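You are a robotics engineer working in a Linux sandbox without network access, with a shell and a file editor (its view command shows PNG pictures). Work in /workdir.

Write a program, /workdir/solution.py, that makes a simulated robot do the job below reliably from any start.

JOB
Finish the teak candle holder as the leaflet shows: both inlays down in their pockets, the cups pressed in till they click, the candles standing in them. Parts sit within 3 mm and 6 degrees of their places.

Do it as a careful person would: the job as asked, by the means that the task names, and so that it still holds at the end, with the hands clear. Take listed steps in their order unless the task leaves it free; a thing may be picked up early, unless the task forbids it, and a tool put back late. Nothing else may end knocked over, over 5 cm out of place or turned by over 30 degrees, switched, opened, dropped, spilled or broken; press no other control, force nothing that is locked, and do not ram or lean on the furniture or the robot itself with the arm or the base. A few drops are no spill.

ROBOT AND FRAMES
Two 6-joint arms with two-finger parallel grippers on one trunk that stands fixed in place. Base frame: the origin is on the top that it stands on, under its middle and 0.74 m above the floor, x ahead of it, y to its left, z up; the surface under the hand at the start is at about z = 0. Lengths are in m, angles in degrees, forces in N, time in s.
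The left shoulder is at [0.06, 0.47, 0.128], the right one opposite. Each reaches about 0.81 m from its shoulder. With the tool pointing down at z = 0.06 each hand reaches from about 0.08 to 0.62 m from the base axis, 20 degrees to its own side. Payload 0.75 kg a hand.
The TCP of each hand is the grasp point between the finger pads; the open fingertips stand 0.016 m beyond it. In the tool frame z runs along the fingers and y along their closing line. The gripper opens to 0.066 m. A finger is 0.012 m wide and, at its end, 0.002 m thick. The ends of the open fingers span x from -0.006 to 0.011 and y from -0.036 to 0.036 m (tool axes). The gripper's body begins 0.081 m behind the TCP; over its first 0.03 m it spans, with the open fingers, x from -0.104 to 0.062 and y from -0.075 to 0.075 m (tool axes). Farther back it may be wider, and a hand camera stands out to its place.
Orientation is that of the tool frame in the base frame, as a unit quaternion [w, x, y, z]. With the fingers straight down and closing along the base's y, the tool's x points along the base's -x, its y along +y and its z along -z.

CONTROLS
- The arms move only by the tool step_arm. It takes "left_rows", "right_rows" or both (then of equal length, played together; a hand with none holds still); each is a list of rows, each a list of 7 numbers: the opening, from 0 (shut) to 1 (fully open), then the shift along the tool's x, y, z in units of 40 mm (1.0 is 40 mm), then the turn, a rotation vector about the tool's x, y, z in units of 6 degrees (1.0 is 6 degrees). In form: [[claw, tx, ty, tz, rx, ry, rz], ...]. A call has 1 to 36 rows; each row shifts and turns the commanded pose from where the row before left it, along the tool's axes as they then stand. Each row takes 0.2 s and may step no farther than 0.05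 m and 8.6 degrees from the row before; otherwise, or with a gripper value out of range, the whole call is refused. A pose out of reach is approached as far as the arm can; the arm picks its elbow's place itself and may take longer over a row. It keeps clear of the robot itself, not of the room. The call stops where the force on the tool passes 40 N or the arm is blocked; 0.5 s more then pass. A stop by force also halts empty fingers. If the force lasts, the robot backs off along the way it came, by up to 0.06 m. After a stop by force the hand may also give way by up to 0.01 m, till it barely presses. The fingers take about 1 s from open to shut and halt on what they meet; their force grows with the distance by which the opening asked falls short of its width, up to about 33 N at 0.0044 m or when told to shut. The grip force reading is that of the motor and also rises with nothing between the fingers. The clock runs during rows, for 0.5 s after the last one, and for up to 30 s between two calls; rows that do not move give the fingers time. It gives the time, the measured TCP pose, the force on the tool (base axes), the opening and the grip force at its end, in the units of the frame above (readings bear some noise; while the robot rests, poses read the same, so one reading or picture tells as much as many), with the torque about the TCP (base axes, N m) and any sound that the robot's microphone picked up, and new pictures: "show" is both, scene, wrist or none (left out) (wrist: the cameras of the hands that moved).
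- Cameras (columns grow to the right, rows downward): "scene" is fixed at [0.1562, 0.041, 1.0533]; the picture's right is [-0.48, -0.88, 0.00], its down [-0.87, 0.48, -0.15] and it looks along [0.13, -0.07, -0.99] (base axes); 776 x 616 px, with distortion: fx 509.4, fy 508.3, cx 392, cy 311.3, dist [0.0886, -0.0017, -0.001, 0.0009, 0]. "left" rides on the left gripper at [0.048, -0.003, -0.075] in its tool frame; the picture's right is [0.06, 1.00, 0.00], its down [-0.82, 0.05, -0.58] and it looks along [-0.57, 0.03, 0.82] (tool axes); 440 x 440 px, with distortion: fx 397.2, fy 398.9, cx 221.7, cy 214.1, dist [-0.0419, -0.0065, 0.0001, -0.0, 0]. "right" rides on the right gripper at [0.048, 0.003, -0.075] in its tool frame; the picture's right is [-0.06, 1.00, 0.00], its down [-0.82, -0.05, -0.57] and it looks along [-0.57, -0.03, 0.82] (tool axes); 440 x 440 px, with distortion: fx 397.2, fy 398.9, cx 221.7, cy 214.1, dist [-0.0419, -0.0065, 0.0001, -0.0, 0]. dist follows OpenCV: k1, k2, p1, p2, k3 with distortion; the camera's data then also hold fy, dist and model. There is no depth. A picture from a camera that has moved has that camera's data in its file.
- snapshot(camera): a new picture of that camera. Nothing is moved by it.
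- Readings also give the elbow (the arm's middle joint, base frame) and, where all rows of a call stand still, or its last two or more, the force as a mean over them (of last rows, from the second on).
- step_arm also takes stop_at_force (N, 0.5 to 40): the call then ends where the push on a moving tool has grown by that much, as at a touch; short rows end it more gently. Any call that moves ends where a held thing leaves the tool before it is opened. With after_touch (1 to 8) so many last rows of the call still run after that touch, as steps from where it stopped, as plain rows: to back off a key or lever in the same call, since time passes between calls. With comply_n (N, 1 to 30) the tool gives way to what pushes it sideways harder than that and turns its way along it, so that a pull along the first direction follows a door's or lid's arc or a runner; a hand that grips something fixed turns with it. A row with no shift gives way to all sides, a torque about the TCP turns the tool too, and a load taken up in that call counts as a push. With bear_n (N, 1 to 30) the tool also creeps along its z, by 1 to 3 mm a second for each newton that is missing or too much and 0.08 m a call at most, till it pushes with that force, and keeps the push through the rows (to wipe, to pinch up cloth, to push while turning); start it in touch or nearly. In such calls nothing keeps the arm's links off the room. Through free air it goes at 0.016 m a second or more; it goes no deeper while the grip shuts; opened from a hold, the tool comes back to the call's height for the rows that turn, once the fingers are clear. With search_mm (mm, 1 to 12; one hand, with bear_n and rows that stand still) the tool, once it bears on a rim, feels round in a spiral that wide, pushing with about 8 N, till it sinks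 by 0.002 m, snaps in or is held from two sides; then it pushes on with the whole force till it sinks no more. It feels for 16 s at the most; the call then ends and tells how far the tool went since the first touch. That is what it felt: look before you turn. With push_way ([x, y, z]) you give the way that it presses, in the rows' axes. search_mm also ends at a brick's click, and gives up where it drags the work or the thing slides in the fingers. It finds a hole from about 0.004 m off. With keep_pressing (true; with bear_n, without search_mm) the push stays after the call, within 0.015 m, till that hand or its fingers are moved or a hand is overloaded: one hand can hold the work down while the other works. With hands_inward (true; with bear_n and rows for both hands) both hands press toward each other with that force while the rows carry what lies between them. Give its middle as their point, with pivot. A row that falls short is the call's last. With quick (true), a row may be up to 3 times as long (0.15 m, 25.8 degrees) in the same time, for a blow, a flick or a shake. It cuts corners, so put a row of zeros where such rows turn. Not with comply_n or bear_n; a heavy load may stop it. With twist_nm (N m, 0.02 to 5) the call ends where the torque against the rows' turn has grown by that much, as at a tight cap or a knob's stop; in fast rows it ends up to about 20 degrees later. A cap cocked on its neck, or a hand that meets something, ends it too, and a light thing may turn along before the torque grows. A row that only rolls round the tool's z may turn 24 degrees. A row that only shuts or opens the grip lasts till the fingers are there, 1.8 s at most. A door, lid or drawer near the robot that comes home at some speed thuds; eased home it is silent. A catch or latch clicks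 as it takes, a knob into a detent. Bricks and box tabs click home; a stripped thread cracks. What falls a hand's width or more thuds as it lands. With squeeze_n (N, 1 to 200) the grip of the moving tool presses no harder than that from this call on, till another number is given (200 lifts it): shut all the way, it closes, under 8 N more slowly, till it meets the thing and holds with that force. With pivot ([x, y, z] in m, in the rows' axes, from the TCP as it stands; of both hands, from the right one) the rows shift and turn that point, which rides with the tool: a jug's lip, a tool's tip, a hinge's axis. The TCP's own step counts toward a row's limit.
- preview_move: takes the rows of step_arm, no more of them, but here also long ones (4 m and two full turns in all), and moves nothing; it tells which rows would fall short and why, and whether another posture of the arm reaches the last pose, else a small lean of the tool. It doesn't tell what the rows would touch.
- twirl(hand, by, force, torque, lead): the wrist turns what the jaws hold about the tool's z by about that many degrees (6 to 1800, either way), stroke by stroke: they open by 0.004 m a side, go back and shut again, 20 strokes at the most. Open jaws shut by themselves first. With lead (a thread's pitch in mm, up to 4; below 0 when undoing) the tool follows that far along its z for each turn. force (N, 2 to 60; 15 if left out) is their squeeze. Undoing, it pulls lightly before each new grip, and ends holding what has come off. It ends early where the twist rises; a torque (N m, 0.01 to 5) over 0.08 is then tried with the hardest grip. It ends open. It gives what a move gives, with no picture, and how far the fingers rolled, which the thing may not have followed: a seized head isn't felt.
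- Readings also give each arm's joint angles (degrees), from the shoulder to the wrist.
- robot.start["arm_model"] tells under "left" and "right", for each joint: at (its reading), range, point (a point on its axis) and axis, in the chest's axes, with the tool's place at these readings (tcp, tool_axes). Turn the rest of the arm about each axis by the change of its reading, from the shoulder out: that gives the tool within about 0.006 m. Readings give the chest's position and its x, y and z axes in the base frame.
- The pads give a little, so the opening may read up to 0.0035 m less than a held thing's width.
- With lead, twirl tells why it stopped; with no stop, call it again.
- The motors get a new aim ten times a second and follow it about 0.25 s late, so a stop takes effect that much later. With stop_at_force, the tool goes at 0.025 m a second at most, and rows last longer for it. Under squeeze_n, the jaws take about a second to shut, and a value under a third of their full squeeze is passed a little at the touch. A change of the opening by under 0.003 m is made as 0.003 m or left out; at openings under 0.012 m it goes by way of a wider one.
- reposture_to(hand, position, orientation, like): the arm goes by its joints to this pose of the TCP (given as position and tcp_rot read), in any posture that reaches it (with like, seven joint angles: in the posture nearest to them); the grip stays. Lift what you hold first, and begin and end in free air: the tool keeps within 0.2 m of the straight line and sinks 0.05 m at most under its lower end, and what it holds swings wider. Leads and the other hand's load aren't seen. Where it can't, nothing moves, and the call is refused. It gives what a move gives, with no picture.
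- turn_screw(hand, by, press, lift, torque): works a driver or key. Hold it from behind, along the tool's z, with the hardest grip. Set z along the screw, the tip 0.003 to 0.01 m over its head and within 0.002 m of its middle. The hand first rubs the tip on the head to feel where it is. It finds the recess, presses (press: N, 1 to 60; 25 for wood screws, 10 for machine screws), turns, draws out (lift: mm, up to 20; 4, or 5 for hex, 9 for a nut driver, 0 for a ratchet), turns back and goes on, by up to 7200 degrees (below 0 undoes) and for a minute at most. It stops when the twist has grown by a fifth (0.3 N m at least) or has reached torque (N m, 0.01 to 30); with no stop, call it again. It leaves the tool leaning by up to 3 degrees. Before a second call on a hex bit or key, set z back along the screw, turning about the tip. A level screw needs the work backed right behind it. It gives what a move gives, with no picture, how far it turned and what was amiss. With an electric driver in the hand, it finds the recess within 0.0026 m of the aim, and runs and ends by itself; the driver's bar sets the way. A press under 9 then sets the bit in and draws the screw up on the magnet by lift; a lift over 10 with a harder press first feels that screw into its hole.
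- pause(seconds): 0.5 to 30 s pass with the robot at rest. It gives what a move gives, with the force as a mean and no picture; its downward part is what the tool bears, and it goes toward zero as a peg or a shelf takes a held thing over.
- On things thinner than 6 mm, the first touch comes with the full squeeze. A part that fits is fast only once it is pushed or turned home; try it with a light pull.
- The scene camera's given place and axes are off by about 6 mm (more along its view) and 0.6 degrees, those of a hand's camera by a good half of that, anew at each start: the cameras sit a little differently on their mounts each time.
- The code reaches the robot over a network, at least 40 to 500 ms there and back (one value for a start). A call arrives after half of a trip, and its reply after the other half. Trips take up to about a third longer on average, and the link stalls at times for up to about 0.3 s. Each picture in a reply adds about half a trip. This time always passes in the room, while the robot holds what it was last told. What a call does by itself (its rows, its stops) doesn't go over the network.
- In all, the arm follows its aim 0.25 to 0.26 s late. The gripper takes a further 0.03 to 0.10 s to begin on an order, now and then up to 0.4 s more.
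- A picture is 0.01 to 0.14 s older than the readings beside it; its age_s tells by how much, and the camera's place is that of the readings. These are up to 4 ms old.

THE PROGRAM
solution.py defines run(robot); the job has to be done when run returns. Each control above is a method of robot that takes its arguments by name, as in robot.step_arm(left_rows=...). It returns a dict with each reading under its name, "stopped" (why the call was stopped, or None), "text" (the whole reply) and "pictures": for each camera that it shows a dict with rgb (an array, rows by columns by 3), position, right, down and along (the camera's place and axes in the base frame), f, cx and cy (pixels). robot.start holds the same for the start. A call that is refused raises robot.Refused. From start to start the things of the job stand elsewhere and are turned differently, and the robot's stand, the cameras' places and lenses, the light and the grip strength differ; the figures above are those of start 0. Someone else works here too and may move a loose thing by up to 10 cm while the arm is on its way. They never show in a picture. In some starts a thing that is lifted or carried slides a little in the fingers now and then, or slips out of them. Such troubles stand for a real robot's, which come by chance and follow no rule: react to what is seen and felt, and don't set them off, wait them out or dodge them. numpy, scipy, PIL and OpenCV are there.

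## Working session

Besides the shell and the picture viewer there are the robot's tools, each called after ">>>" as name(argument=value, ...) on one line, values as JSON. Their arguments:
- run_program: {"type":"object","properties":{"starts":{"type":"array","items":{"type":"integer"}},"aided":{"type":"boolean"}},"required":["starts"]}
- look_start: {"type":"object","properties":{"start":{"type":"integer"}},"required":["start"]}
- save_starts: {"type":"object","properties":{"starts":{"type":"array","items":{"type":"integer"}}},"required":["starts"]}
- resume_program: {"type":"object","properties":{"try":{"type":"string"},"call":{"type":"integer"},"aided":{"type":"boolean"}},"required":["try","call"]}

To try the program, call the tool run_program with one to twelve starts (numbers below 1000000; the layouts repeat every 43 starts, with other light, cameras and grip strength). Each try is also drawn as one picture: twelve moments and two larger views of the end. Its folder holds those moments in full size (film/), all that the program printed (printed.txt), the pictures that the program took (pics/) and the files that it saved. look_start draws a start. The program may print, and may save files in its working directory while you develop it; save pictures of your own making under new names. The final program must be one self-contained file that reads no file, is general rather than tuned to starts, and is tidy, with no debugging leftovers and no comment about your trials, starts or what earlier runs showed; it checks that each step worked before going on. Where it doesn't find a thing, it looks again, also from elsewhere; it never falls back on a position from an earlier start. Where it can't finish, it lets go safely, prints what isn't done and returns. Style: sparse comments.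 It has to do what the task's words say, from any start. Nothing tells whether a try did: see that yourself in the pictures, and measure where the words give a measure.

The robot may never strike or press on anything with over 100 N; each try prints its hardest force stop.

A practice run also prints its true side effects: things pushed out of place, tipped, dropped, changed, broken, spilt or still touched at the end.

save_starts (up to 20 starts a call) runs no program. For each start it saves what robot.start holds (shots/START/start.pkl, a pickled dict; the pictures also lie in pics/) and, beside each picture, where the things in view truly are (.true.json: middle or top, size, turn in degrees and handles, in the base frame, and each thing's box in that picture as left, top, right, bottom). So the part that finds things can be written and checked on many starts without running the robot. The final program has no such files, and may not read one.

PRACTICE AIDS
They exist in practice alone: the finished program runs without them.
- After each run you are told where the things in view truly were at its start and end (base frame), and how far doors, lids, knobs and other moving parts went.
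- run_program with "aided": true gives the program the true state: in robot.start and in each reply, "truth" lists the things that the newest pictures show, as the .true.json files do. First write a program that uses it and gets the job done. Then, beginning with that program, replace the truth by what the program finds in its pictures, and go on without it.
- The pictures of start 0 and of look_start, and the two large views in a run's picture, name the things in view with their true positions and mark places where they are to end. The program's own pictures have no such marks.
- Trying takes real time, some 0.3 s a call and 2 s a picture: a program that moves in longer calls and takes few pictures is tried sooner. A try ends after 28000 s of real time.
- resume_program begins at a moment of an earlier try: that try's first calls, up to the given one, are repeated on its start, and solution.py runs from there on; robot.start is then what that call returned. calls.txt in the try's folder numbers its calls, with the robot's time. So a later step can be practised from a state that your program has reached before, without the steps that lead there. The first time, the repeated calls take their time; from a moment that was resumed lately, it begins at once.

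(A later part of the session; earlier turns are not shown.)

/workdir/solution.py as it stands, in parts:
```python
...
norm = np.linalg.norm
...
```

>>> run_program(starts=[280,281,282,283,284,285,286,287,288,289,290,291], aided=false)

```text
start 280: the program ran to its end; ended at 589 s after 192 calls; force stops 0; side effects: none; picture: runs/035_start280/film.png
truly, at the start (base frame, m): teak slab middle [0.311, 0.029, 0.054], turned 167.0 degrees; butterfly inlay middle [0.336, -0.085, 0.021], turned 153.0 degrees; butterfly inlay middle [0.229, 0.33, 0.021], turned 109.0 degrees; short candle middle [0.356, -0.282, 0.064], turned -90.0 degrees; middling candle middle [0.356, -0.347, 0.079], turned -90.0 degrees; tall candle middle [0.357, -0.217, 0.094], turned -90.0 degrees; brass candle cup middle [0.32, 0.237, 0.028], turned -47.0 degrees; brass candle cup middle [0.339, 0.385, 0.028], turned -169.0 degrees; brass candle cup middle [0.43, 0.186, 0.028], turned 15.0 degrees; candle work board middle [0.358, -0.012, 0.017], turned -90.0 degrees; candle holder leaflet middle [0.664, 0.031, 0.133], turned -91.0 degrees
truly, at the end (base frame, m): teak slab middle [0.311, 0.031, 0.054], turned 168.0 degrees; butterfly inlay middle [0.357, 0.021, 0.099], turned 168.0 degrees; butterfly inlay middle [0.265, 0.04, 0.099], turned 168.0 degrees; short candle middle [0.218, 0.05, 0.142], turned -63.0 degrees; middling candle middle [0.311, 0.03, 0.157], turned 150.0 degrees; tall candle middle [0.404, 0.01, 0.172], turned 134.0 degrees; brass candle cup middle [0.404, 0.011, 0.1], turned -94.0 degrees; brass candle cup middle [0.218, 0.051, 0.1], turned -173.0 degrees; brass candle cup middle [0.311, 0.031, 0.1], turned -26.0 degrees
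The candle holder is finished.

start 281: the program ran to its end; ended at 511 s after 170 calls; force stops 0; side effects: none; picture: runs/035_start281/film.png
truly, at the start (base frame, m): teak slab middle [0.259, 0.081, 0.054], turned -177.0 degrees; butterfly inlay middle [0.484, 0.189, 0.021], turned 47.0 degrees; butterfly inlay middle [0.271, 0.215, 0.021], turned 78.0 degrees; short candle middle [0.377, -0.315, 0.064], turned -89.0 degrees; middling candle middle [0.378, -0.38, 0.079], turned -89.0 degrees; tall candle middle [0.376, -0.25, 0.094], turned -89.0 degrees; brass candle cup middle [0.336, 0.273, 0.028], turned -178.0 degrees; brass candle cup middle [0.476, 0.127, 0.028], turned 172.0 degrees; brass candle cup middle [0.421, 0.343, 0.028], turned 177.0 degrees; candle work board middle [0.373, -0.045, 0.017], turned -89.0 degrees; candle holder leaflet middle [0.664, -0.089, 0.133], turned -91.0 degrees
truly, at the end (base frame, m): teak slab middle [0.259, 0.081, 0.054], turned -177.0 degrees; butterfly inlay middle [0.307, 0.083, 0.099], turned -177.0 degrees; butterfly inlay middle [0.212, 0.079, 0.099], turned -177.0 degrees; short candle middle [0.164, 0.076, 0.142], turned 168.0 degrees; middling candle middle [0.259, 0.081, 0.157], turned 50.0 degrees; tall candle middle [0.354, 0.086, 0.172], turned -8.0 degrees; brass candle cup middle [0.259, 0.081, 0.1], turned 158.0 degrees; brass candle cup middle [0.164, 0.076, 0.1], turned 144.0 degrees; brass candle cup middle [0.354, 0.086, 0.1], turned 112.0 degrees
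The candle holder is finished.

start 282: the program ran to its end; ended at 519 s after 166 calls; force stops 0; side effects: none; picture: runs/035_start282/film.png
truly, at the start (base frame, m): teak slab middle [0.451, -0.012, 0.054], turned -80.0 degrees; butterfly inlay middle [0.239, 0.163, 0.021], turned 45.0 degrees; butterfly inlay middle [0.265, 0.27, 0.021], turned -178.0 degrees; short candle middle [0.349, -0.337, 0.064], turned -90.0 degrees; middling candle middle [0.349, -0.402, 0.079], turned -90.0 degrees; tall candle middle [0.348, -0.272, 0.094], turned -90.0 degrees; brass candle cup middle [0.347, -0.052, 0.028], turned -66.0 degrees; brass candle cup middle [0.413, 0.303, 0.028], turned 82.0 degrees; brass candle cup middle [0.355, 0.3, 0.028], turned 94.0 degrees; candle work board middle [0.347, -0.067, 0.017], turned -90.0 degrees; candle holder leaflet middle [0.643, -0.061, 0.133], turned -89.0 degrees
truly, at the end (base frame, m): teak slab middle [0.451, -0.012, 0.054], turned -80.0 degrees; butterfly inlay middle [0.459, -0.059, 0.099], turned 100.0 degrees; butterfly inlay middle [0.443, 0.035, 0.099], turned 99.0 degrees; short candle middle [0.435, 0.081, 0.142], turned -175.0 degrees; middling candle middle [0.451, -0.012, 0.157], turned -146.0 degrees; tall candle middle [0.467, -0.106, 0.172], turned 57.0 degrees; brass candle cup middle [0.467, -0.106, 0.1], turned -85.0 degrees; brass candle cup middle [0.435, 0.081, 0.1], turned 41.0 degrees; brass candle cup middle [0.451, -0.012, 0.1], turned 127.0 degrees
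Setback: lost sight of the cup
Setback: the cup is not where it was
The candle holder is finished.

start 283: the program ran to its end; ended at 583 s after 179 calls; force stops 0; side effects: none; picture: runs/035_start283/film.png
truly, at the start (base frame, m): teak slab middle [0.373, -0.056, 0.054], turned 145.0 degrees; butterfly inlay middle [0.471, 0.196, 0.021], turned 172.0 degrees; butterfly inlay middle [0.315, 0.312, 0.021], turned 171.0 degrees; short candle middle [0.337, -0.279, 0.064], turned -93.0 degrees; middling candle middle [0.334, -0.344, 0.079], turned -93.0 degrees; tall candle middle [0.341, -0.214, 0.094], turned -93.0 degrees; brass candle cup middle [0.197, 0.172, 0.028], turned -99.0 degrees; brass candle cup middle [0.423, 0.117, 0.028], turned 102.0 degrees; brass candle cup middle [0.471, 0.268, 0.028], turned 29.0 degrees; candle work board middle [0.352, -0.009, 0.017], turned -93.0 degrees; candle holder leaflet middle [0.662, -0.015, 0.133], turned -90.0 degrees
truly, at the end (base frame, m): teak slab middle [0.373, -0.054, 0.054], turned 145.0 degrees; butterfly inlay middle [0.412, -0.082, 0.099], turned 145.0 degrees; butterfly inlay middle [0.335, -0.027, 0.099], turned 145.0 degrees; short candle middle [0.295, 0.001, 0.142], turned 35.0 degrees; middling candle middle [0.374, -0.055, 0.157], turned 83.0 degrees; tall candle middle [0.451, -0.109, 0.172], turned 67.0 degrees; brass candle cup middle [0.451, -0.109, 0.1], turned -123.0 degrees; brass candle cup middle [0.373, -0.054, 0.1], turned 71.0 degrees; brass candle cup middle [0.296, 0.0, 0.1], turned 11.0 degrees
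The candle holder is finished.

start 284: the program ran to its end; ended at 528 s after 191 calls; force stops 0; side effects: none; picture: runs/035_start284/film.png
truly, at the start (base frame, m): teak slab middle [0.395, -0.009, 0.054], turned 105.0 degrees; butterfly inlay middle [0.409, 0.21, 0.021], turned -109.0 degrees; butterfly inlay middle [0.236, 0.384, 0.021], turned 51.0 degrees; short candle middle [0.368, -0.249, 0.064], turned -91.0 degrees; middling candle middle [0.367, -0.314, 0.079], turned -91.0 degrees; tall candle middle [0.368, -0.184, 0.094], turned -91.0 degrees; brass candle cup middle [0.449, 0.39, 0.028], turned -28.0 degrees; brass candle cup middle [0.18, 0.257, 0.017], turned 88.0 degrees; brass candle cup middle [0.471, 0.189, 0.028], turned 15.0 degrees; candle work board middle [0.371, 0.021, 0.017], turned -91.0 degrees
truly, at the end (base frame, m): teak slab middle [0.395, -0.009, 0.054], turned 105.0 degrees; butterfly inlay middle [0.407, -0.055, 0.099], turned -75.0 degrees; butterfly inlay middle [0.383, 0.037, 0.099], turned -74.0 degrees; short candle middle [0.369, 0.082, 0.142], turned 10.0 degrees; middling candle middle [0.394, -0.009, 0.157], turned -121.0 degrees; tall candle middle [0.42, -0.1, 0.172], turned 66.0 degrees; brass candle cup middle [0.37, 0.083, 0.1], turned -61.0 degrees; brass candle cup middle [0.42, -0.101, 0.1], turned -113.0 degrees; brass candle cup middle [0.395, -0.009, 0.1], turned 26.0 degrees
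The candle holder is finished.

start 285: the program ran to its end; ended at 559 s after 206 calls; force stops 0; side effects: none; picture: runs/035_start285/film.png
truly, at the start (base frame, m): teak slab middle [0.355, -0.043, 0.054], turned 32.0 degrees; butterfly inlay middle [0.205, 0.223, 0.021], turned 98.0 degrees; butterfly inlay middle [0.199, 0.28, 0.021], turned 74.0 degrees; short candle middle [0.364, -0.241, 0.064], turned -89.0 degrees; middling candle middle [0.365, -0.306, 0.079], turned -89.0 degrees; tall candle middle [0.364, -0.176, 0.094], turned -89.0 degrees; brass candle cup middle [0.419, 0.389, 0.028], turned -29.0 degrees; brass candle cup middle [0.467, 0.23, 0.028], turned 151.0 degrees; brass candle cup middle [0.249, 0.167, 0.028], turned 59.0 degrees; candle work board middle [0.362, 0.029, 0.017], turned -89.0 degrees; candle holder leaflet middle [0.662, 0.035, 0.133], turned -90.0 degrees
truly, at the end (base frame, m): teak slab middle [0.355, -0.043, 0.054], turned 32.0 degrees; butterfly inlay middle [0.396, -0.018, 0.099], turned 31.0 degrees; butterfly inlay middle [0.315, -0.067, 0.099], turned 31.0 degrees; short candle middle [0.436, 0.007, 0.142], turned -71.0 degrees; middling candle middle [0.356, -0.043, 0.157], turned 158.0 degrees; tall candle middle [0.274, -0.093, 0.172], turned -49.0 degrees; brass candle cup middle [0.274, -0.093, 0.1], turned -53.0 degrees; brass candle cup middle [0.355, -0.043, 0.1], turned 120.0 degrees; brass candle cup middle [0.436, 0.007, 0.1], turned 85.0 degrees
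Setback: lost sight of the inlay
Setback: the inlay is not where it was
The candle holder is finished.

start 286: the program ran to its end; ended at 603 s after 206 calls; force stops 0; side effects: none; picture: runs/035_start286/film.png
truly, at the start (base frame, m): teak slab middle [0.253, -0.143, 0.054], turned 112.0 degrees; butterfly inlay middle [0.314, 0.169, 0.021], turned 171.0 degrees; butterfly inlay middle [0.185, 0.286, 0.017], turned -121.0 degrees; short candle middle [0.372, -0.285, 0.064], turned -90.0 degrees; middling candle middle [0.372, -0.35, 0.079], turned -90.0 degrees; tall candle middle [0.372, -0.22, 0.094], turned -90.0 degrees; brass candle cup middle [0.479, 0.258, 0.028], turned -143.0 degrees; brass candle cup middle [0.474, 0.093, 0.028], turned -51.0 degrees; brass candle cup middle [0.334, 0.424, 0.017], turned 146.0 degrees; candle work board middle [0.372, -0.015, 0.017], turned -90.0 degrees; candle holder leaflet middle [0.663, 0.024, 0.133], turned -91.0 degrees
truly, at the end (base frame, m): teak slab middle [0.253, -0.143, 0.054], turned 113.0 degrees; butterfly inlay middle [0.235, -0.099, 0.099], turned 113.0 degrees; butterfly inlay middle [0.271, -0.187, 0.099], turned -68.0 degrees; short candle middle [0.217, -0.056, 0.142], turned -155.0 degrees; middling candle middle [0.253, -0.143, 0.157], turned -54.0 degrees; tall candle middle [0.289, -0.231, 0.172], turned -71.0 degrees; brass candle cup middle [0.217, -0.055, 0.1], turned -175.0 degrees; brass candle cup middle [0.253, -0.143, 0.1], turned -71.0 degrees; brass candle cup middle [0.289, -0.231, 0.1], turned -89.0 degrees
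The candle holder is finished.

start 287: the program ran to its end; ended at 580 s after 187 calls; force stops 0; side effects: none; picture: runs/035_start287/film.png
truly, at the start (base frame, m): teak slab middle [0.242, -0.191, 0.054], turned 84.0 degrees; butterfly inlay middle [0.231, 0.135, 0.021], turned 77.0 degrees; butterfly inlay middle [0.202, 0.34, 0.021], turned 61.0 degrees; short candle middle [0.371, -0.291, 0.064], turned -89.0 degrees; middling candle middle [0.372, -0.356, 0.079], turned -89.0 degrees; tall candle middle [0.37, -0.226, 0.094], turned -89.0 degrees; brass candle cup middle [0.481, -0.069, 0.028], turned -148.0 degrees; brass candle cup middle [0.447, 0.039, 0.028], turned -1.0 degrees; brass candle cup middle [0.474, 0.205, 0.028], turned 78.0 degrees; candle work board middle [0.367, -0.021, 0.017], turned -89.0 degrees; candle holder leaflet middle [0.662, -0.015, 0.133], turned -90.0 degrees
truly, at the end (base frame, m): teak slab middle [0.242, -0.191, 0.054], turned 84.0 degrees; butterfly inlay middle [0.247, -0.143, 0.099], turned -95.0 degrees; butterfly inlay middle [0.238, -0.238, 0.099], turned 84.0 degrees; short candle middle [0.251, -0.096, 0.142], turned -155.0 degrees; middling candle middle [0.242, -0.19, 0.157], turned -65.0 degrees; tall candle middle [0.233, -0.285, 0.172], turned -89.0 degrees; brass candle cup middle [0.252, -0.096, 0.1], turned 174.0 degrees; brass candle cup middle [0.242, -0.191, 0.1], turned -58.0 degrees; brass candle cup middle [0.233, -0.285, 0.1], turned 180.0 degrees
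Setback: the cup is not where it was
Setback: the cup is not where it was
Setback: the tall candle is not where it was
The candle holder is finished.

start 288: the program ran to its end; ended at 589 s after 209 calls; force stops 0; side effects: none; picture: runs/035_start288/film.png
truly, at the start (base frame, m): teak slab middle [0.312, -0.01, 0.054], turned 74.0 degrees; butterfly inlay middle [0.491, 0.292, 0.021], turned -56.0 degrees; butterfly inlay middle [0.246, 0.366, 0.021], turned 29.0 degrees; short candle middle [0.376, -0.266, 0.064], turned -90.0 degrees; middling candle middle [0.376, -0.331, 0.079], turned -90.0 degrees; tall candle middle [0.377, -0.201, 0.094], turned -90.0 degrees; brass candle cup middle [0.267, 0.243, 0.028], turned 95.0 degrees; brass candle cup middle [0.464, 0.081, 0.028], turned -170.0 degrees; brass candle cup middle [0.464, 0.022, 0.028], turned 102.0 degrees; candle work board middle [0.378, 0.004, 0.017], turned -90.0 degrees; candle holder leaflet middle [0.662, 0.035, 0.133], turned -90.0 degrees
truly, at the end (base frame, m): teak slab middle [0.312, -0.01, 0.054], turned 74.0 degrees; butterfly inlay middle [0.325, 0.035, 0.099], turned -106.0 degrees; butterfly inlay middle [0.299, -0.056, 0.099], turned 74.0 degrees; short candle middle [0.338, 0.08, 0.142], turned 11.0 degrees; middling candle middle [0.312, -0.011, 0.157], turned 93.0 degrees; tall candle middle [0.286, -0.102, 0.172], turned -94.0 degrees; brass candle cup middle [0.338, 0.081, 0.1], turned 56.0 degrees; brass candle cup middle [0.286, -0.102, 0.1], turned -10.0 degrees; brass candle cup middle [0.312, -0.01, 0.1], turned 108.0 degrees
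Setback: the left arm was stopped: stopped in row 7 (left hand): the held thing left the tool; the commanded pose is now the measured one
The candle holder is finished.

start 289: the program ran to its end; ended at 469 s after 175 calls; force stops 0; side effects: none; picture: runs/035_start289/film.png
truly, at the start (base frame, m): teak slab middle [0.334, -0.049, 0.054], turned -93.0 degrees; butterfly inlay middle [0.356, 0.217, 0.021], turned -117.0 degrees; butterfly inlay middle [0.231, 0.235, 0.021], turned -113.0 degrees; short candle middle [0.342, -0.32, 0.064], turned -93.0 degrees; middling candle middle [0.339, -0.385, 0.079], turned -93.0 degrees; tall candle middle [0.345, -0.255, 0.094], turned -93.0 degrees; brass candle cup middle [0.427, -0.091, 0.028], turned 124.0 degrees; brass candle cup middle [0.438, 0.017, 0.028], turned -133.0 degrees; brass candle cup middle [0.384, 0.336, 0.028], turned 3.0 degrees; candle work board middle [0.354, -0.05, 0.017], turned -93.0 degrees; candle holder leaflet middle [0.662, -0.015, 0.133], turned -90.0 degrees
truly, at the end (base frame, m): teak slab middle [0.334, -0.049, 0.054], turned -93.0 degrees; butterfly inlay middle [0.332, -0.097, 0.099], turned 88.0 degrees; butterfly inlay middle [0.336, -0.001, 0.099], turned -93.0 degrees; short candle middle [0.338, 0.045, 0.142], turned -152.0 degrees; middling candle middle [0.334, -0.049, 0.157], turned -106.0 degrees; tall candle middle [0.33, -0.144, 0.172], turned -82.0 degrees; brass candle cup middle [0.33, -0.144, 0.1], turned -164.0 degrees; brass candle cup middle [0.334, -0.049, 0.1], turned -49.0 degrees; brass candle cup middle [0.339, 0.046, 0.1], turned -52.0 degrees
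The candle holder is finished.

start 290: the program ran to its end; ended at 413 s after 153 calls; force stops 0; side effects: none; picture: runs/035_start290/film.png
truly, at the start (base frame, m): teak slab middle [0.384, 0.033, 0.054], turned -165.0 degrees; butterfly inlay middle [0.187, 0.216, 0.02], turned 91.0 degrees; butterfly inlay middle [0.259, 0.392, 0.021], turned -165.0 degrees; short candle middle [0.35, -0.246, 0.064], turned -92.0 degrees; middling candle middle [0.348, -0.311, 0.079], turned -92.0 degrees; tall candle middle [0.352, -0.181, 0.094], turned -92.0 degrees; brass candle cup middle [0.235, 0.166, 0.028], turned -99.0 degrees; brass candle cup middle [0.419, 0.28, 0.028], turned 177.0 degrees; brass candle cup middle [0.336, 0.202, 0.028], turned 154.0 degrees; candle work board middle [0.357, 0.024, 0.017], turned -92.0 degrees; candle holder leaflet middle [0.656, -0.067, 0.133], turned -89.0 degrees
truly, at the end (base frame, m): teak slab middle [0.384, 0.033, 0.054], turned -165.0 degrees; butterfly inlay middle [0.43, 0.046, 0.099], turned 15.0 degrees; butterfly inlay middle [0.338, 0.021, 0.099], turned -165.0 degrees; short candle middle [0.475, 0.058, 0.142], turned -58.0 degrees; middling candle middle [0.384, 0.034, 0.157], turned 130.0 degrees; tall candle middle [0.292, 0.01, 0.172], turned 90.0 degrees; brass candle cup middle [0.292, 0.009, 0.1], turned -96.0 degrees; brass candle cup middle [0.476, 0.057, 0.1], turned 123.0 degrees; brass candle cup middle [0.384, 0.033, 0.1], turned 121.0 degrees
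The candle holder is finished.

start 291: the program ran to its end; ended at 517 s after 177 calls; force stops 0; side effects: none; picture: runs/035_start291/film.png
truly, at the start (base frame, m): teak slab middle [0.33, -0.029, 0.054], turned 86.0 degrees; butterfly inlay middle [0.463, 0.036, 0.021], turned 67.0 degrees; butterfly inlay middle [0.259, 0.259, 0.021], turned -78.0 degrees; short candle middle [0.353, -0.273, 0.064], turned -92.0 degrees; middling candle middle [0.351, -0.338, 0.079], turned -92.0 degrees; tall candle middle [0.355, -0.208, 0.094], turned -92.0 degrees; brass candle cup middle [0.171, 0.204, 0.017], turned -92.0 degrees; brass candle cup middle [0.445, 0.135, 0.028], turned 92.0 degrees; brass candle cup middle [0.345, 0.279, 0.028], turned 90.0 degrees; candle work board middle [0.361, -0.003, 0.017], turned -92.0 degrees; candle holder leaflet middle [0.658, -0.017, 0.133], turned -90.0 degrees
truly, at the end (base frame, m): teak slab middle [0.33, -0.029, 0.054], turned 86.0 degrees; butterfly inlay middle [0.327, -0.076, 0.099], turned 86.0 degrees; butterfly inlay middle [0.333, 0.019, 0.099], turned -94.0 degrees; short candle middle [0.336, 0.066, 0.142], turned -148.0 degrees; middling candle middle [0.33, -0.029, 0.157], turned -131.0 degrees; tall candle middle [0.324, -0.123, 0.172], turned -94.0 degrees; brass candle cup middle [0.324, -0.124, 0.1], turned 120.0 degrees; brass candle cup middle [0.33, -0.029, 0.1], turned 56.0 degrees; brass candle cup middle [0.336, 0.066, 0.1], turned 29.0 degrees
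The candle holder is finished.
```

```bash
cd /workdir && md5sum solution.py dev/sol_035.py && cat runs/035_start288/printed.txt && grep -n -i "left the tool\|thud" runs/035_start*/calls.txt | cut -c1-260; head -c 900 runs/035_start288/calls.txt; ls runs/035_start288 runs/035_start288/film; cat dev/lastpics.py; cat dev/t_truth.py | head -30
```

```text
9057cb140ef2dc823b3742b4df57e166  solution.py
9057cb140ef2dc823b3742b4df57e166  dev/sol_035.py
Setback: the left arm was stopped: stopped in row 7 (left hand): the held thing left the tool; the commanded pose is now the measured one
The candle holder is finished.
1 5.0 s step_arm
2 7.5 s step_arm
3 14.3 s step_arm
4 21.5 s step_arm
5 24.9 s step_arm
6 28.0 s step_arm
7 34.1 s step_arm
8 37.7 s step_arm
9 43.6 s step_arm
10 45.9 s step_arm
11 51.7 s step_arm
12 56.2 s step_arm
13 57.5 s step_arm
14 60.1 s step_arm
15 62.8 s step_arm
16 64.5 s step_arm
17 65.3 s step_arm
18 66.8 s step_arm
19 70.4 s step_arm
20 73.7 s step_arm
21 77.5 s step_arm
22 78.9 s step_arm
23 79.8 s step_arm
24 80.6 s step_arm
25 82.2 s step_arm
26 87.2 s step_arm
27 91.0 s step_arm
28 92.3 s step_arm
29 95.0 s step_arm
30 96.7 s step_arm
31 97.5 s step_arm
32 99.1 s step_arm
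33 103.6 s step_arm
34 106.8 s step_arm
35 110.6 s step_arm
36 112.0 s step_arm
37 113.0 s step_arm
38 113.8 s step_arm
39 115.3 s step_arm
40 121.5 s step_arm
41 125.0 s step_arm
42 126.3 s step_arm
43 129.0 s step_arm
44 130.4 s step_arm
45 131.2 s step_arm
46 132.8 s step_arm
47 135.8 s step_arm
48 runs/035_start288:
calls.txt
film
film.png
pics
printed.txt
solution.py

runs/035_start288/film:
00_0s.png
01_28s.png
02_58s.png
03_87s.png
04_111s.png
05_147s.png
06_188s.png
07_235s.png
08_308s.png
09_385s.png
10_484s.png
11_589s.png
import sys,glob,cv2,numpy as np
ims=[]
for r in sys.argv[2:]:
    fs=sorted(glob.glob(f'/workdir/runs/{r}/pics/*.png'))[-int(sys.argv[1]):]
    for f in fs:
        im=cv2.resize(cv2.imread(f),(330,330))[::-1,::-1].copy(); cv2.putText(im,r[-3:]+' '+f.split('/')[-1][:-4],(4,16),0,.5,(0,255,255),1); ims.append(im)
while len(ims)%4: ims.append(np.zeros_like(ims[0]))
cv2.imwrite('/workdir/pics/z.png',np.vstack([np.hstack(ims[i:i+4]) for i in range(0,len(ims),4)]))
import sys,pickle,glob,numpy as np
run,a,b=sys.argv[1],int(sys.argv[2]),int(sys.argv[3]); pat=sys.argv[4:] 
log=pickle.load(open(glob.glob(f'/workdir/runs/{run}*')[0]+'/log.pkl','rb'))
for i in range(a,min(b+1,len(log))):
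    n,kw,r=log[i]
    side='left' if 'left_rows' in kw else 'right'
    tr=r.get('truth') or []
    s=[]
    for t in tr:
        if any(p in t['name'] for p in pat):
            s.append(t['name'].split()[0][:4]+str((np.array(t['centre'])*1e3).round().astype(int).tolist())+('/%d'%t['tilt'] if t.get('tilt') else ''))
    print(i,side[0],len(kw.get(side+'_rows',[])),'t%.1f'%r['t'],(np.array(r[side+'_position'])*1e3).round(1),r[side+'_ft_force'],'op%.1f'%(r[side+'_opening']*1e3),r.get('heard') or '',' '.join(s))
```

View /workdir/runs/035_start288/film.png

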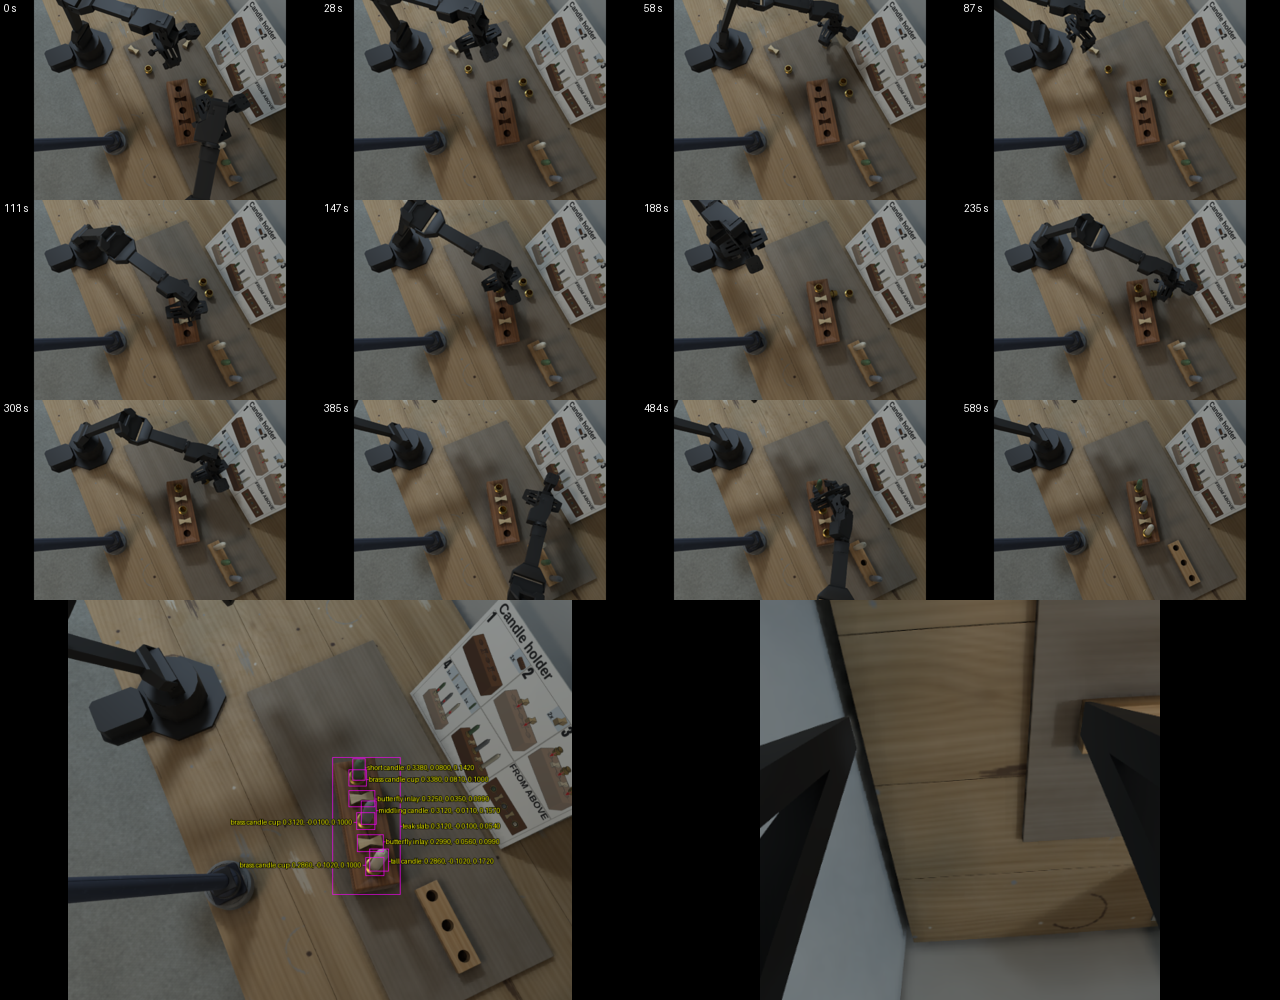

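```bash
cd /workdir && python3 - <<'E'
import numpy as np, cv2, glob
# start: slab(x,y,turn), inlays (x,y,z,turn), cups (x,y,z), candles short, middling, tall
R={
280:((311,31,168),[(357,21,99,168),(265,40,99,168)],[(404,11,100),(218,51,100),(311,31,100)],[(218,50,142),(311,30,157),(404,10,172)]),
281:((259,81,-177),[(307,83,99,-177),(212,79,99,-177)],[(259,81,100),(164,76,100),(354,86,100)],[(164,76,142),(259,81,157),(354,86,172)]),
282:((451,-12,-80),[(459,-59,99,100),(443,35,99,99)],[(467,-106,100),(435,81,100),(451,-12,100)],[(435,81,142),(451,-12,157),(467,-106,172)]),
283:((373,-54,145),[(412,-82,99,145),(335,-27,99,145)],[(451,-109,100),(373,-54,100),(296,0,100)],[(295,1,142),(374,-55,157),(451,-109,172)]),
284:((395,-9,105),[(407,-55,99,-75),(383,37,99,-74)],[(370,83,100),(420,-101,100),(395,-9,100)],[(369,82,142),(394,-9,157),(420,-100,172)]),
285:((355,-43,32),[(396,-18,99,31),(315,-67,99,31)],[(274,-93,100),(355,-43,100),(436,7,100)],[(436,7,142),(356,-43,157),(274,-93,172)]),
286:((253,-143,113),[(235,-99,99,113),(271,-187,99,-68)],[(217,-55,100),(253,-143,100),(289,-231,100)],[(217,-56,142),(253,-143,157),(289,-231,172)]),
287:((242,-191,84),[(247,-143,99,-95),(238,-238,99,84)],[(252,-96,100),(242,-191,100),(233,-285,100)],[(251,-96,142),(242,-190,157),(233,-285,172)]),
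288:((312,-10,74),[(325,35,99,-106),(299,-56,99,74)],[(338,81,100),(286,-102,100),(312,-10,100)],[(338,80,142),(312,-11,157),(286,-102,172)]),
289:((334,-49,-93),[(332,-97,99,88),(336,-1,99,-93)],[(330,-144,100),(334,-49,100),(339,46,100)],[(338,45,142),(334,-49,157),(330,-144,172)]),
290:((384,33,-165),[(430,46,99,15),(338,21,99,-165)],[(292,9,100),(476,57,100),(384,33,100)],[(475,58,142),(384,34,157),(292,10,172)]),
291:((330,-29,86),[(327,-76,99,86),(333,19,99,-94)],[(324,-124,100),(330,-29,100),(336,66,100)],[(336,66,142),(330,-29,157),(324,-123,172)]),
}
for s,(sl,ins,cups,cs) in R.items():
    a=np.radians(sl[2]); u=np.array([np.cos(a),np.sin(a)]); c=np.array(sl[:2])
    d=lambda p,xs:min(np.linalg.norm(np.array(p[:2])-c-x*u) for x in xs)
    print(s,'inlay %.1f mm %d deg'%(max(d(p,(-47.5,47.5)) for p in ins),max(abs((p[3]-sl[2]+90)%180-90) for p in ins)),'cup %.1f'%max(d(p,(-95,0,95)) for p in cups),'candle %.1f'%max(d(cs[0],(-95,95)),d(cs[1],(0,)),d(cs[2],(-95,95))))
ims=[]
for s in R:
    im=cv2.imread(sorted(glob.glob(f'runs/035_start{s}/film/11_*'))[0]); im=cv2.resize(im,(480,381)); cv2.putText(im,str(s),(6,24),0,.8,(0,255,255),2); ims.append(im)
cv2.imwrite('pics/ends035.png',np.vstack([np.hstack(ims[i:i+4]) for i in range(0,12,4)]))
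E
for s in $(seq 280 291); do cmp solution.py runs/035_start$s/solution.py || echo differs $s; done; python3 dev/lint.py; sed -n 1,60p solution.py; grep -n "#" solution.py | head -60
```

```text
280 inlay 1.0 mm 0 deg cup 0.3 candle 1.3
281 inlay 0.7 mm 0 deg cup 0.1 candle 0.1
282 inlay 0.3 mm 1 deg cup 0.7 candle 0.7
283 inlay 0.9 mm 0 deg cup 1.0 candle 1.4
284 inlay 0.3 mm 1 deg cup 0.5 candle 1.6
285 inlay 1.2 mm 1 deg cup 0.6 candle 1.0
286 inlay 0.6 mm 1 deg cup 1.2 candle 1.2
287 inlay 1.0 mm 1 deg cup 1.0 candle 1.1
288 inlay 0.7 mm 0 deg cup 0.7 candle 1.3
289 inlay 0.7 mm 1 deg cup 1.0 candle 1.3
290 inlay 0.7 mm 0 deg cup 0.6 candle 1.6
291 inlay 0.7 mm 0 deg cup 0.7 candle 1.0
unused arg edges eye
unused arg edges eye
unused arg edges eye
unused arg edges eye
"""Assembles the teak candle holder: two inlays, three cups, three candles.

The arms' readings are too rough for the fits, so every pick and insertion is steered by fitting edge
models of the parts and of the slab to the hand cameras' pictures. Lengths are in m, angles in radians.
"""
import itertools
import re
from collections import Counter, namedtuple
from contextlib import suppress
from functools import cached_property

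import cv2
import numpy as np
from scipy.spatial.transform import Rotation

MM = 1e-3
DEG = np.pi / 180
UP = np.array([0.0, 0.0, 1.0])
BOARD_Z = 9 * MM
SLAB_Z = 99 * MM
inv = np.linalg.inv
norm = np.linalg.norm


class Trouble(Exception):
    """A step did not work; the caller looks again and tries anew."""


# ---------------------------------------------------------------- frames

def turn(axis, angle):
    """Turns about x, y or z as 4 x 4 frames, for one angle or an array of them."""
    angle = np.asarray(angle, float)
    i, j = {'x': (1, 2), 'y': (2, 0), 'z': (0, 1)}[axis]
    frames = np.tile(np.eye(4), angle.shape + (1, 1))
    frames[..., i, i] = frames[..., j, j] = np.cos(angle)
    frames[..., j, i] = np.sin(angle)
    frames[..., i, j] = -np.sin(angle)
    return frames


def shift(x=0.0, y=0.0, z=0.0):
    offset = np.stack(np.broadcast_arrays(x, y, z), -1)
    frames = np.tile(np.eye(4), offset.shape[:-1] + (1, 1))
    frames[..., :3, 3] = offset
    return frames


def frame(rotation, position):
    result = shift(*position)
    result[:3, :3] = rotation
    return result


def to_frame(step):
    return frame(Rotation.from_rotvec(step[3:]).as_matrix(), step[:3])


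def to_step(pose):
    return np.r_[pose[:3, 3], Rotation.from_matrix(pose[:3, :3]).as_rotvec()]
29:# ---------------------------------------------------------------- frames
89:# ---------------------------------------------------------------- shapes
237:# By family of parts: the seats in the slab's frame, and how deep they are.
271:# ---------------------------------------------------------------- pictures
273:# One finger's corners, y counted from its pad: two at the tip, four at the root.
551:# ---------------------------------------------------------------- finding things
697:# ---------------------------------------------------------------- arms
701:# Balls (x, y, z, radius) that cover one finger, y counted from its pad, and the rest of the hand.
1022:# ---------------------------------------------------------------- what stands where
1415:# ---------------------------------------------------------------- choosing grasps
1419:# Tool frames in the part's frame, by kind and by copy under the part's symmetry; each kind's cost; the part's
1420:# width between the fingers; and the opening to come and leave with.
1617:# ---------------------------------------------------------------- the job
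1619:# Heights over the seat at which a part needs no more lowering, and from which it is sure to go home.
1646:    # ---- picking up
1750:    # ---- putting down
1872:    # ---- the course of the work
```

View /workdir/pics/ends035.png

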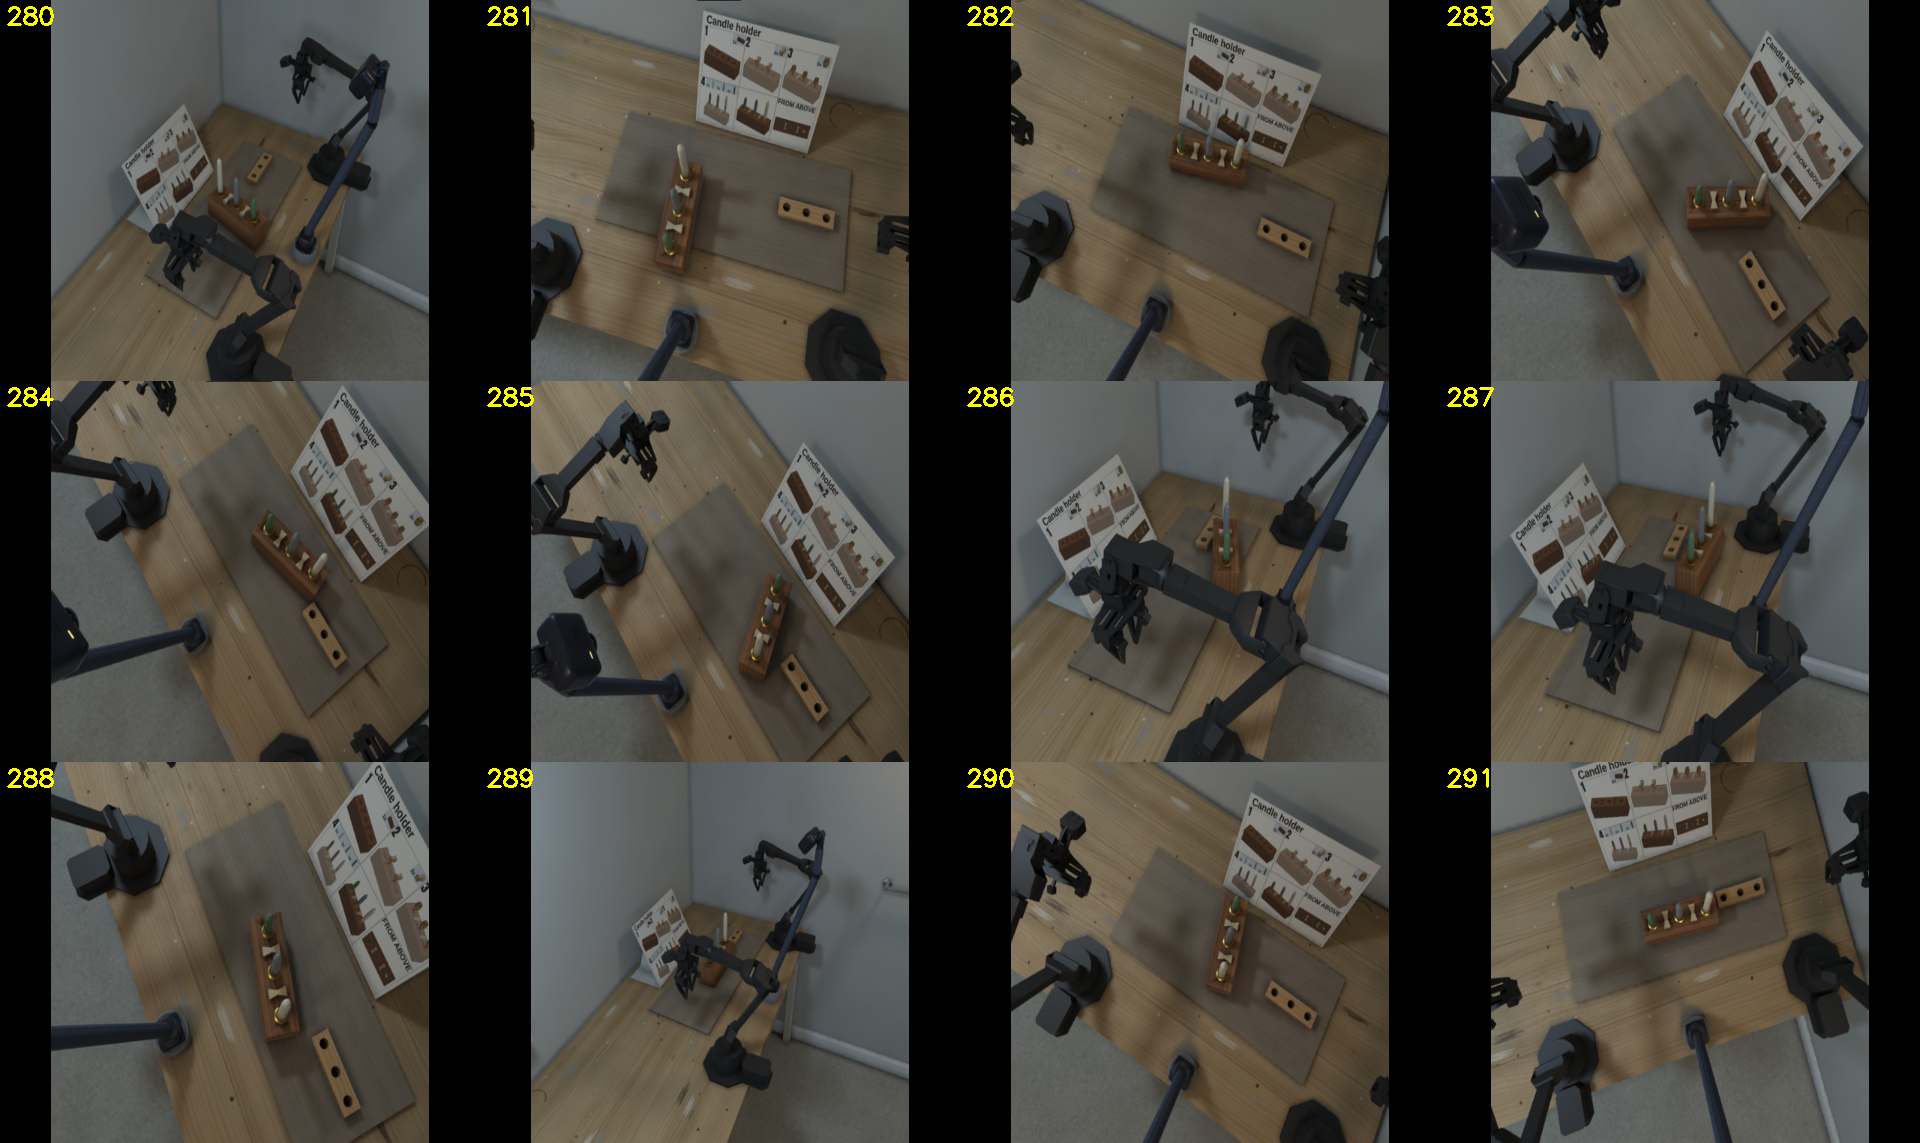

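View /workdir/runs/035_start288/film/06_188s.png

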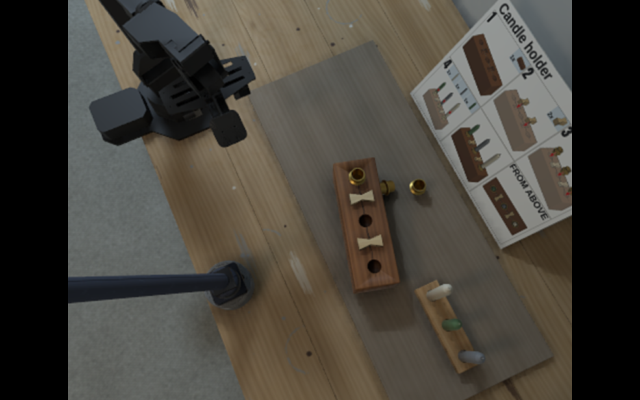

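```bash
cd /workdir && python3 - <<'E'
import cv2,glob,numpy as np
for s in (282,285,287):
    fs=sorted(glob.glob(f'runs/035_start{s}/film/*.png')); ims=[]
    for f in fs:
        im=cv2.imread(f)[:,68:572].copy(); cv2.putText(im,f'{s} '+f.split('/')[-1][3:-4],(6,22),0,.7,(0,255,255),2); ims.append(im)
    cv2.imwrite(f'pics/f{s}.png',np.vstack([np.hstack(ims[i:i+4]) for i in range(0,12,4)]))
E
grep -n "not where it was\|lost sight" solution.py
```

```text
1660:            raise Trouble(f'the {thing.name} is not where it was')
1712:                raise Trouble(f'lost sight of the {thing.name}')
```

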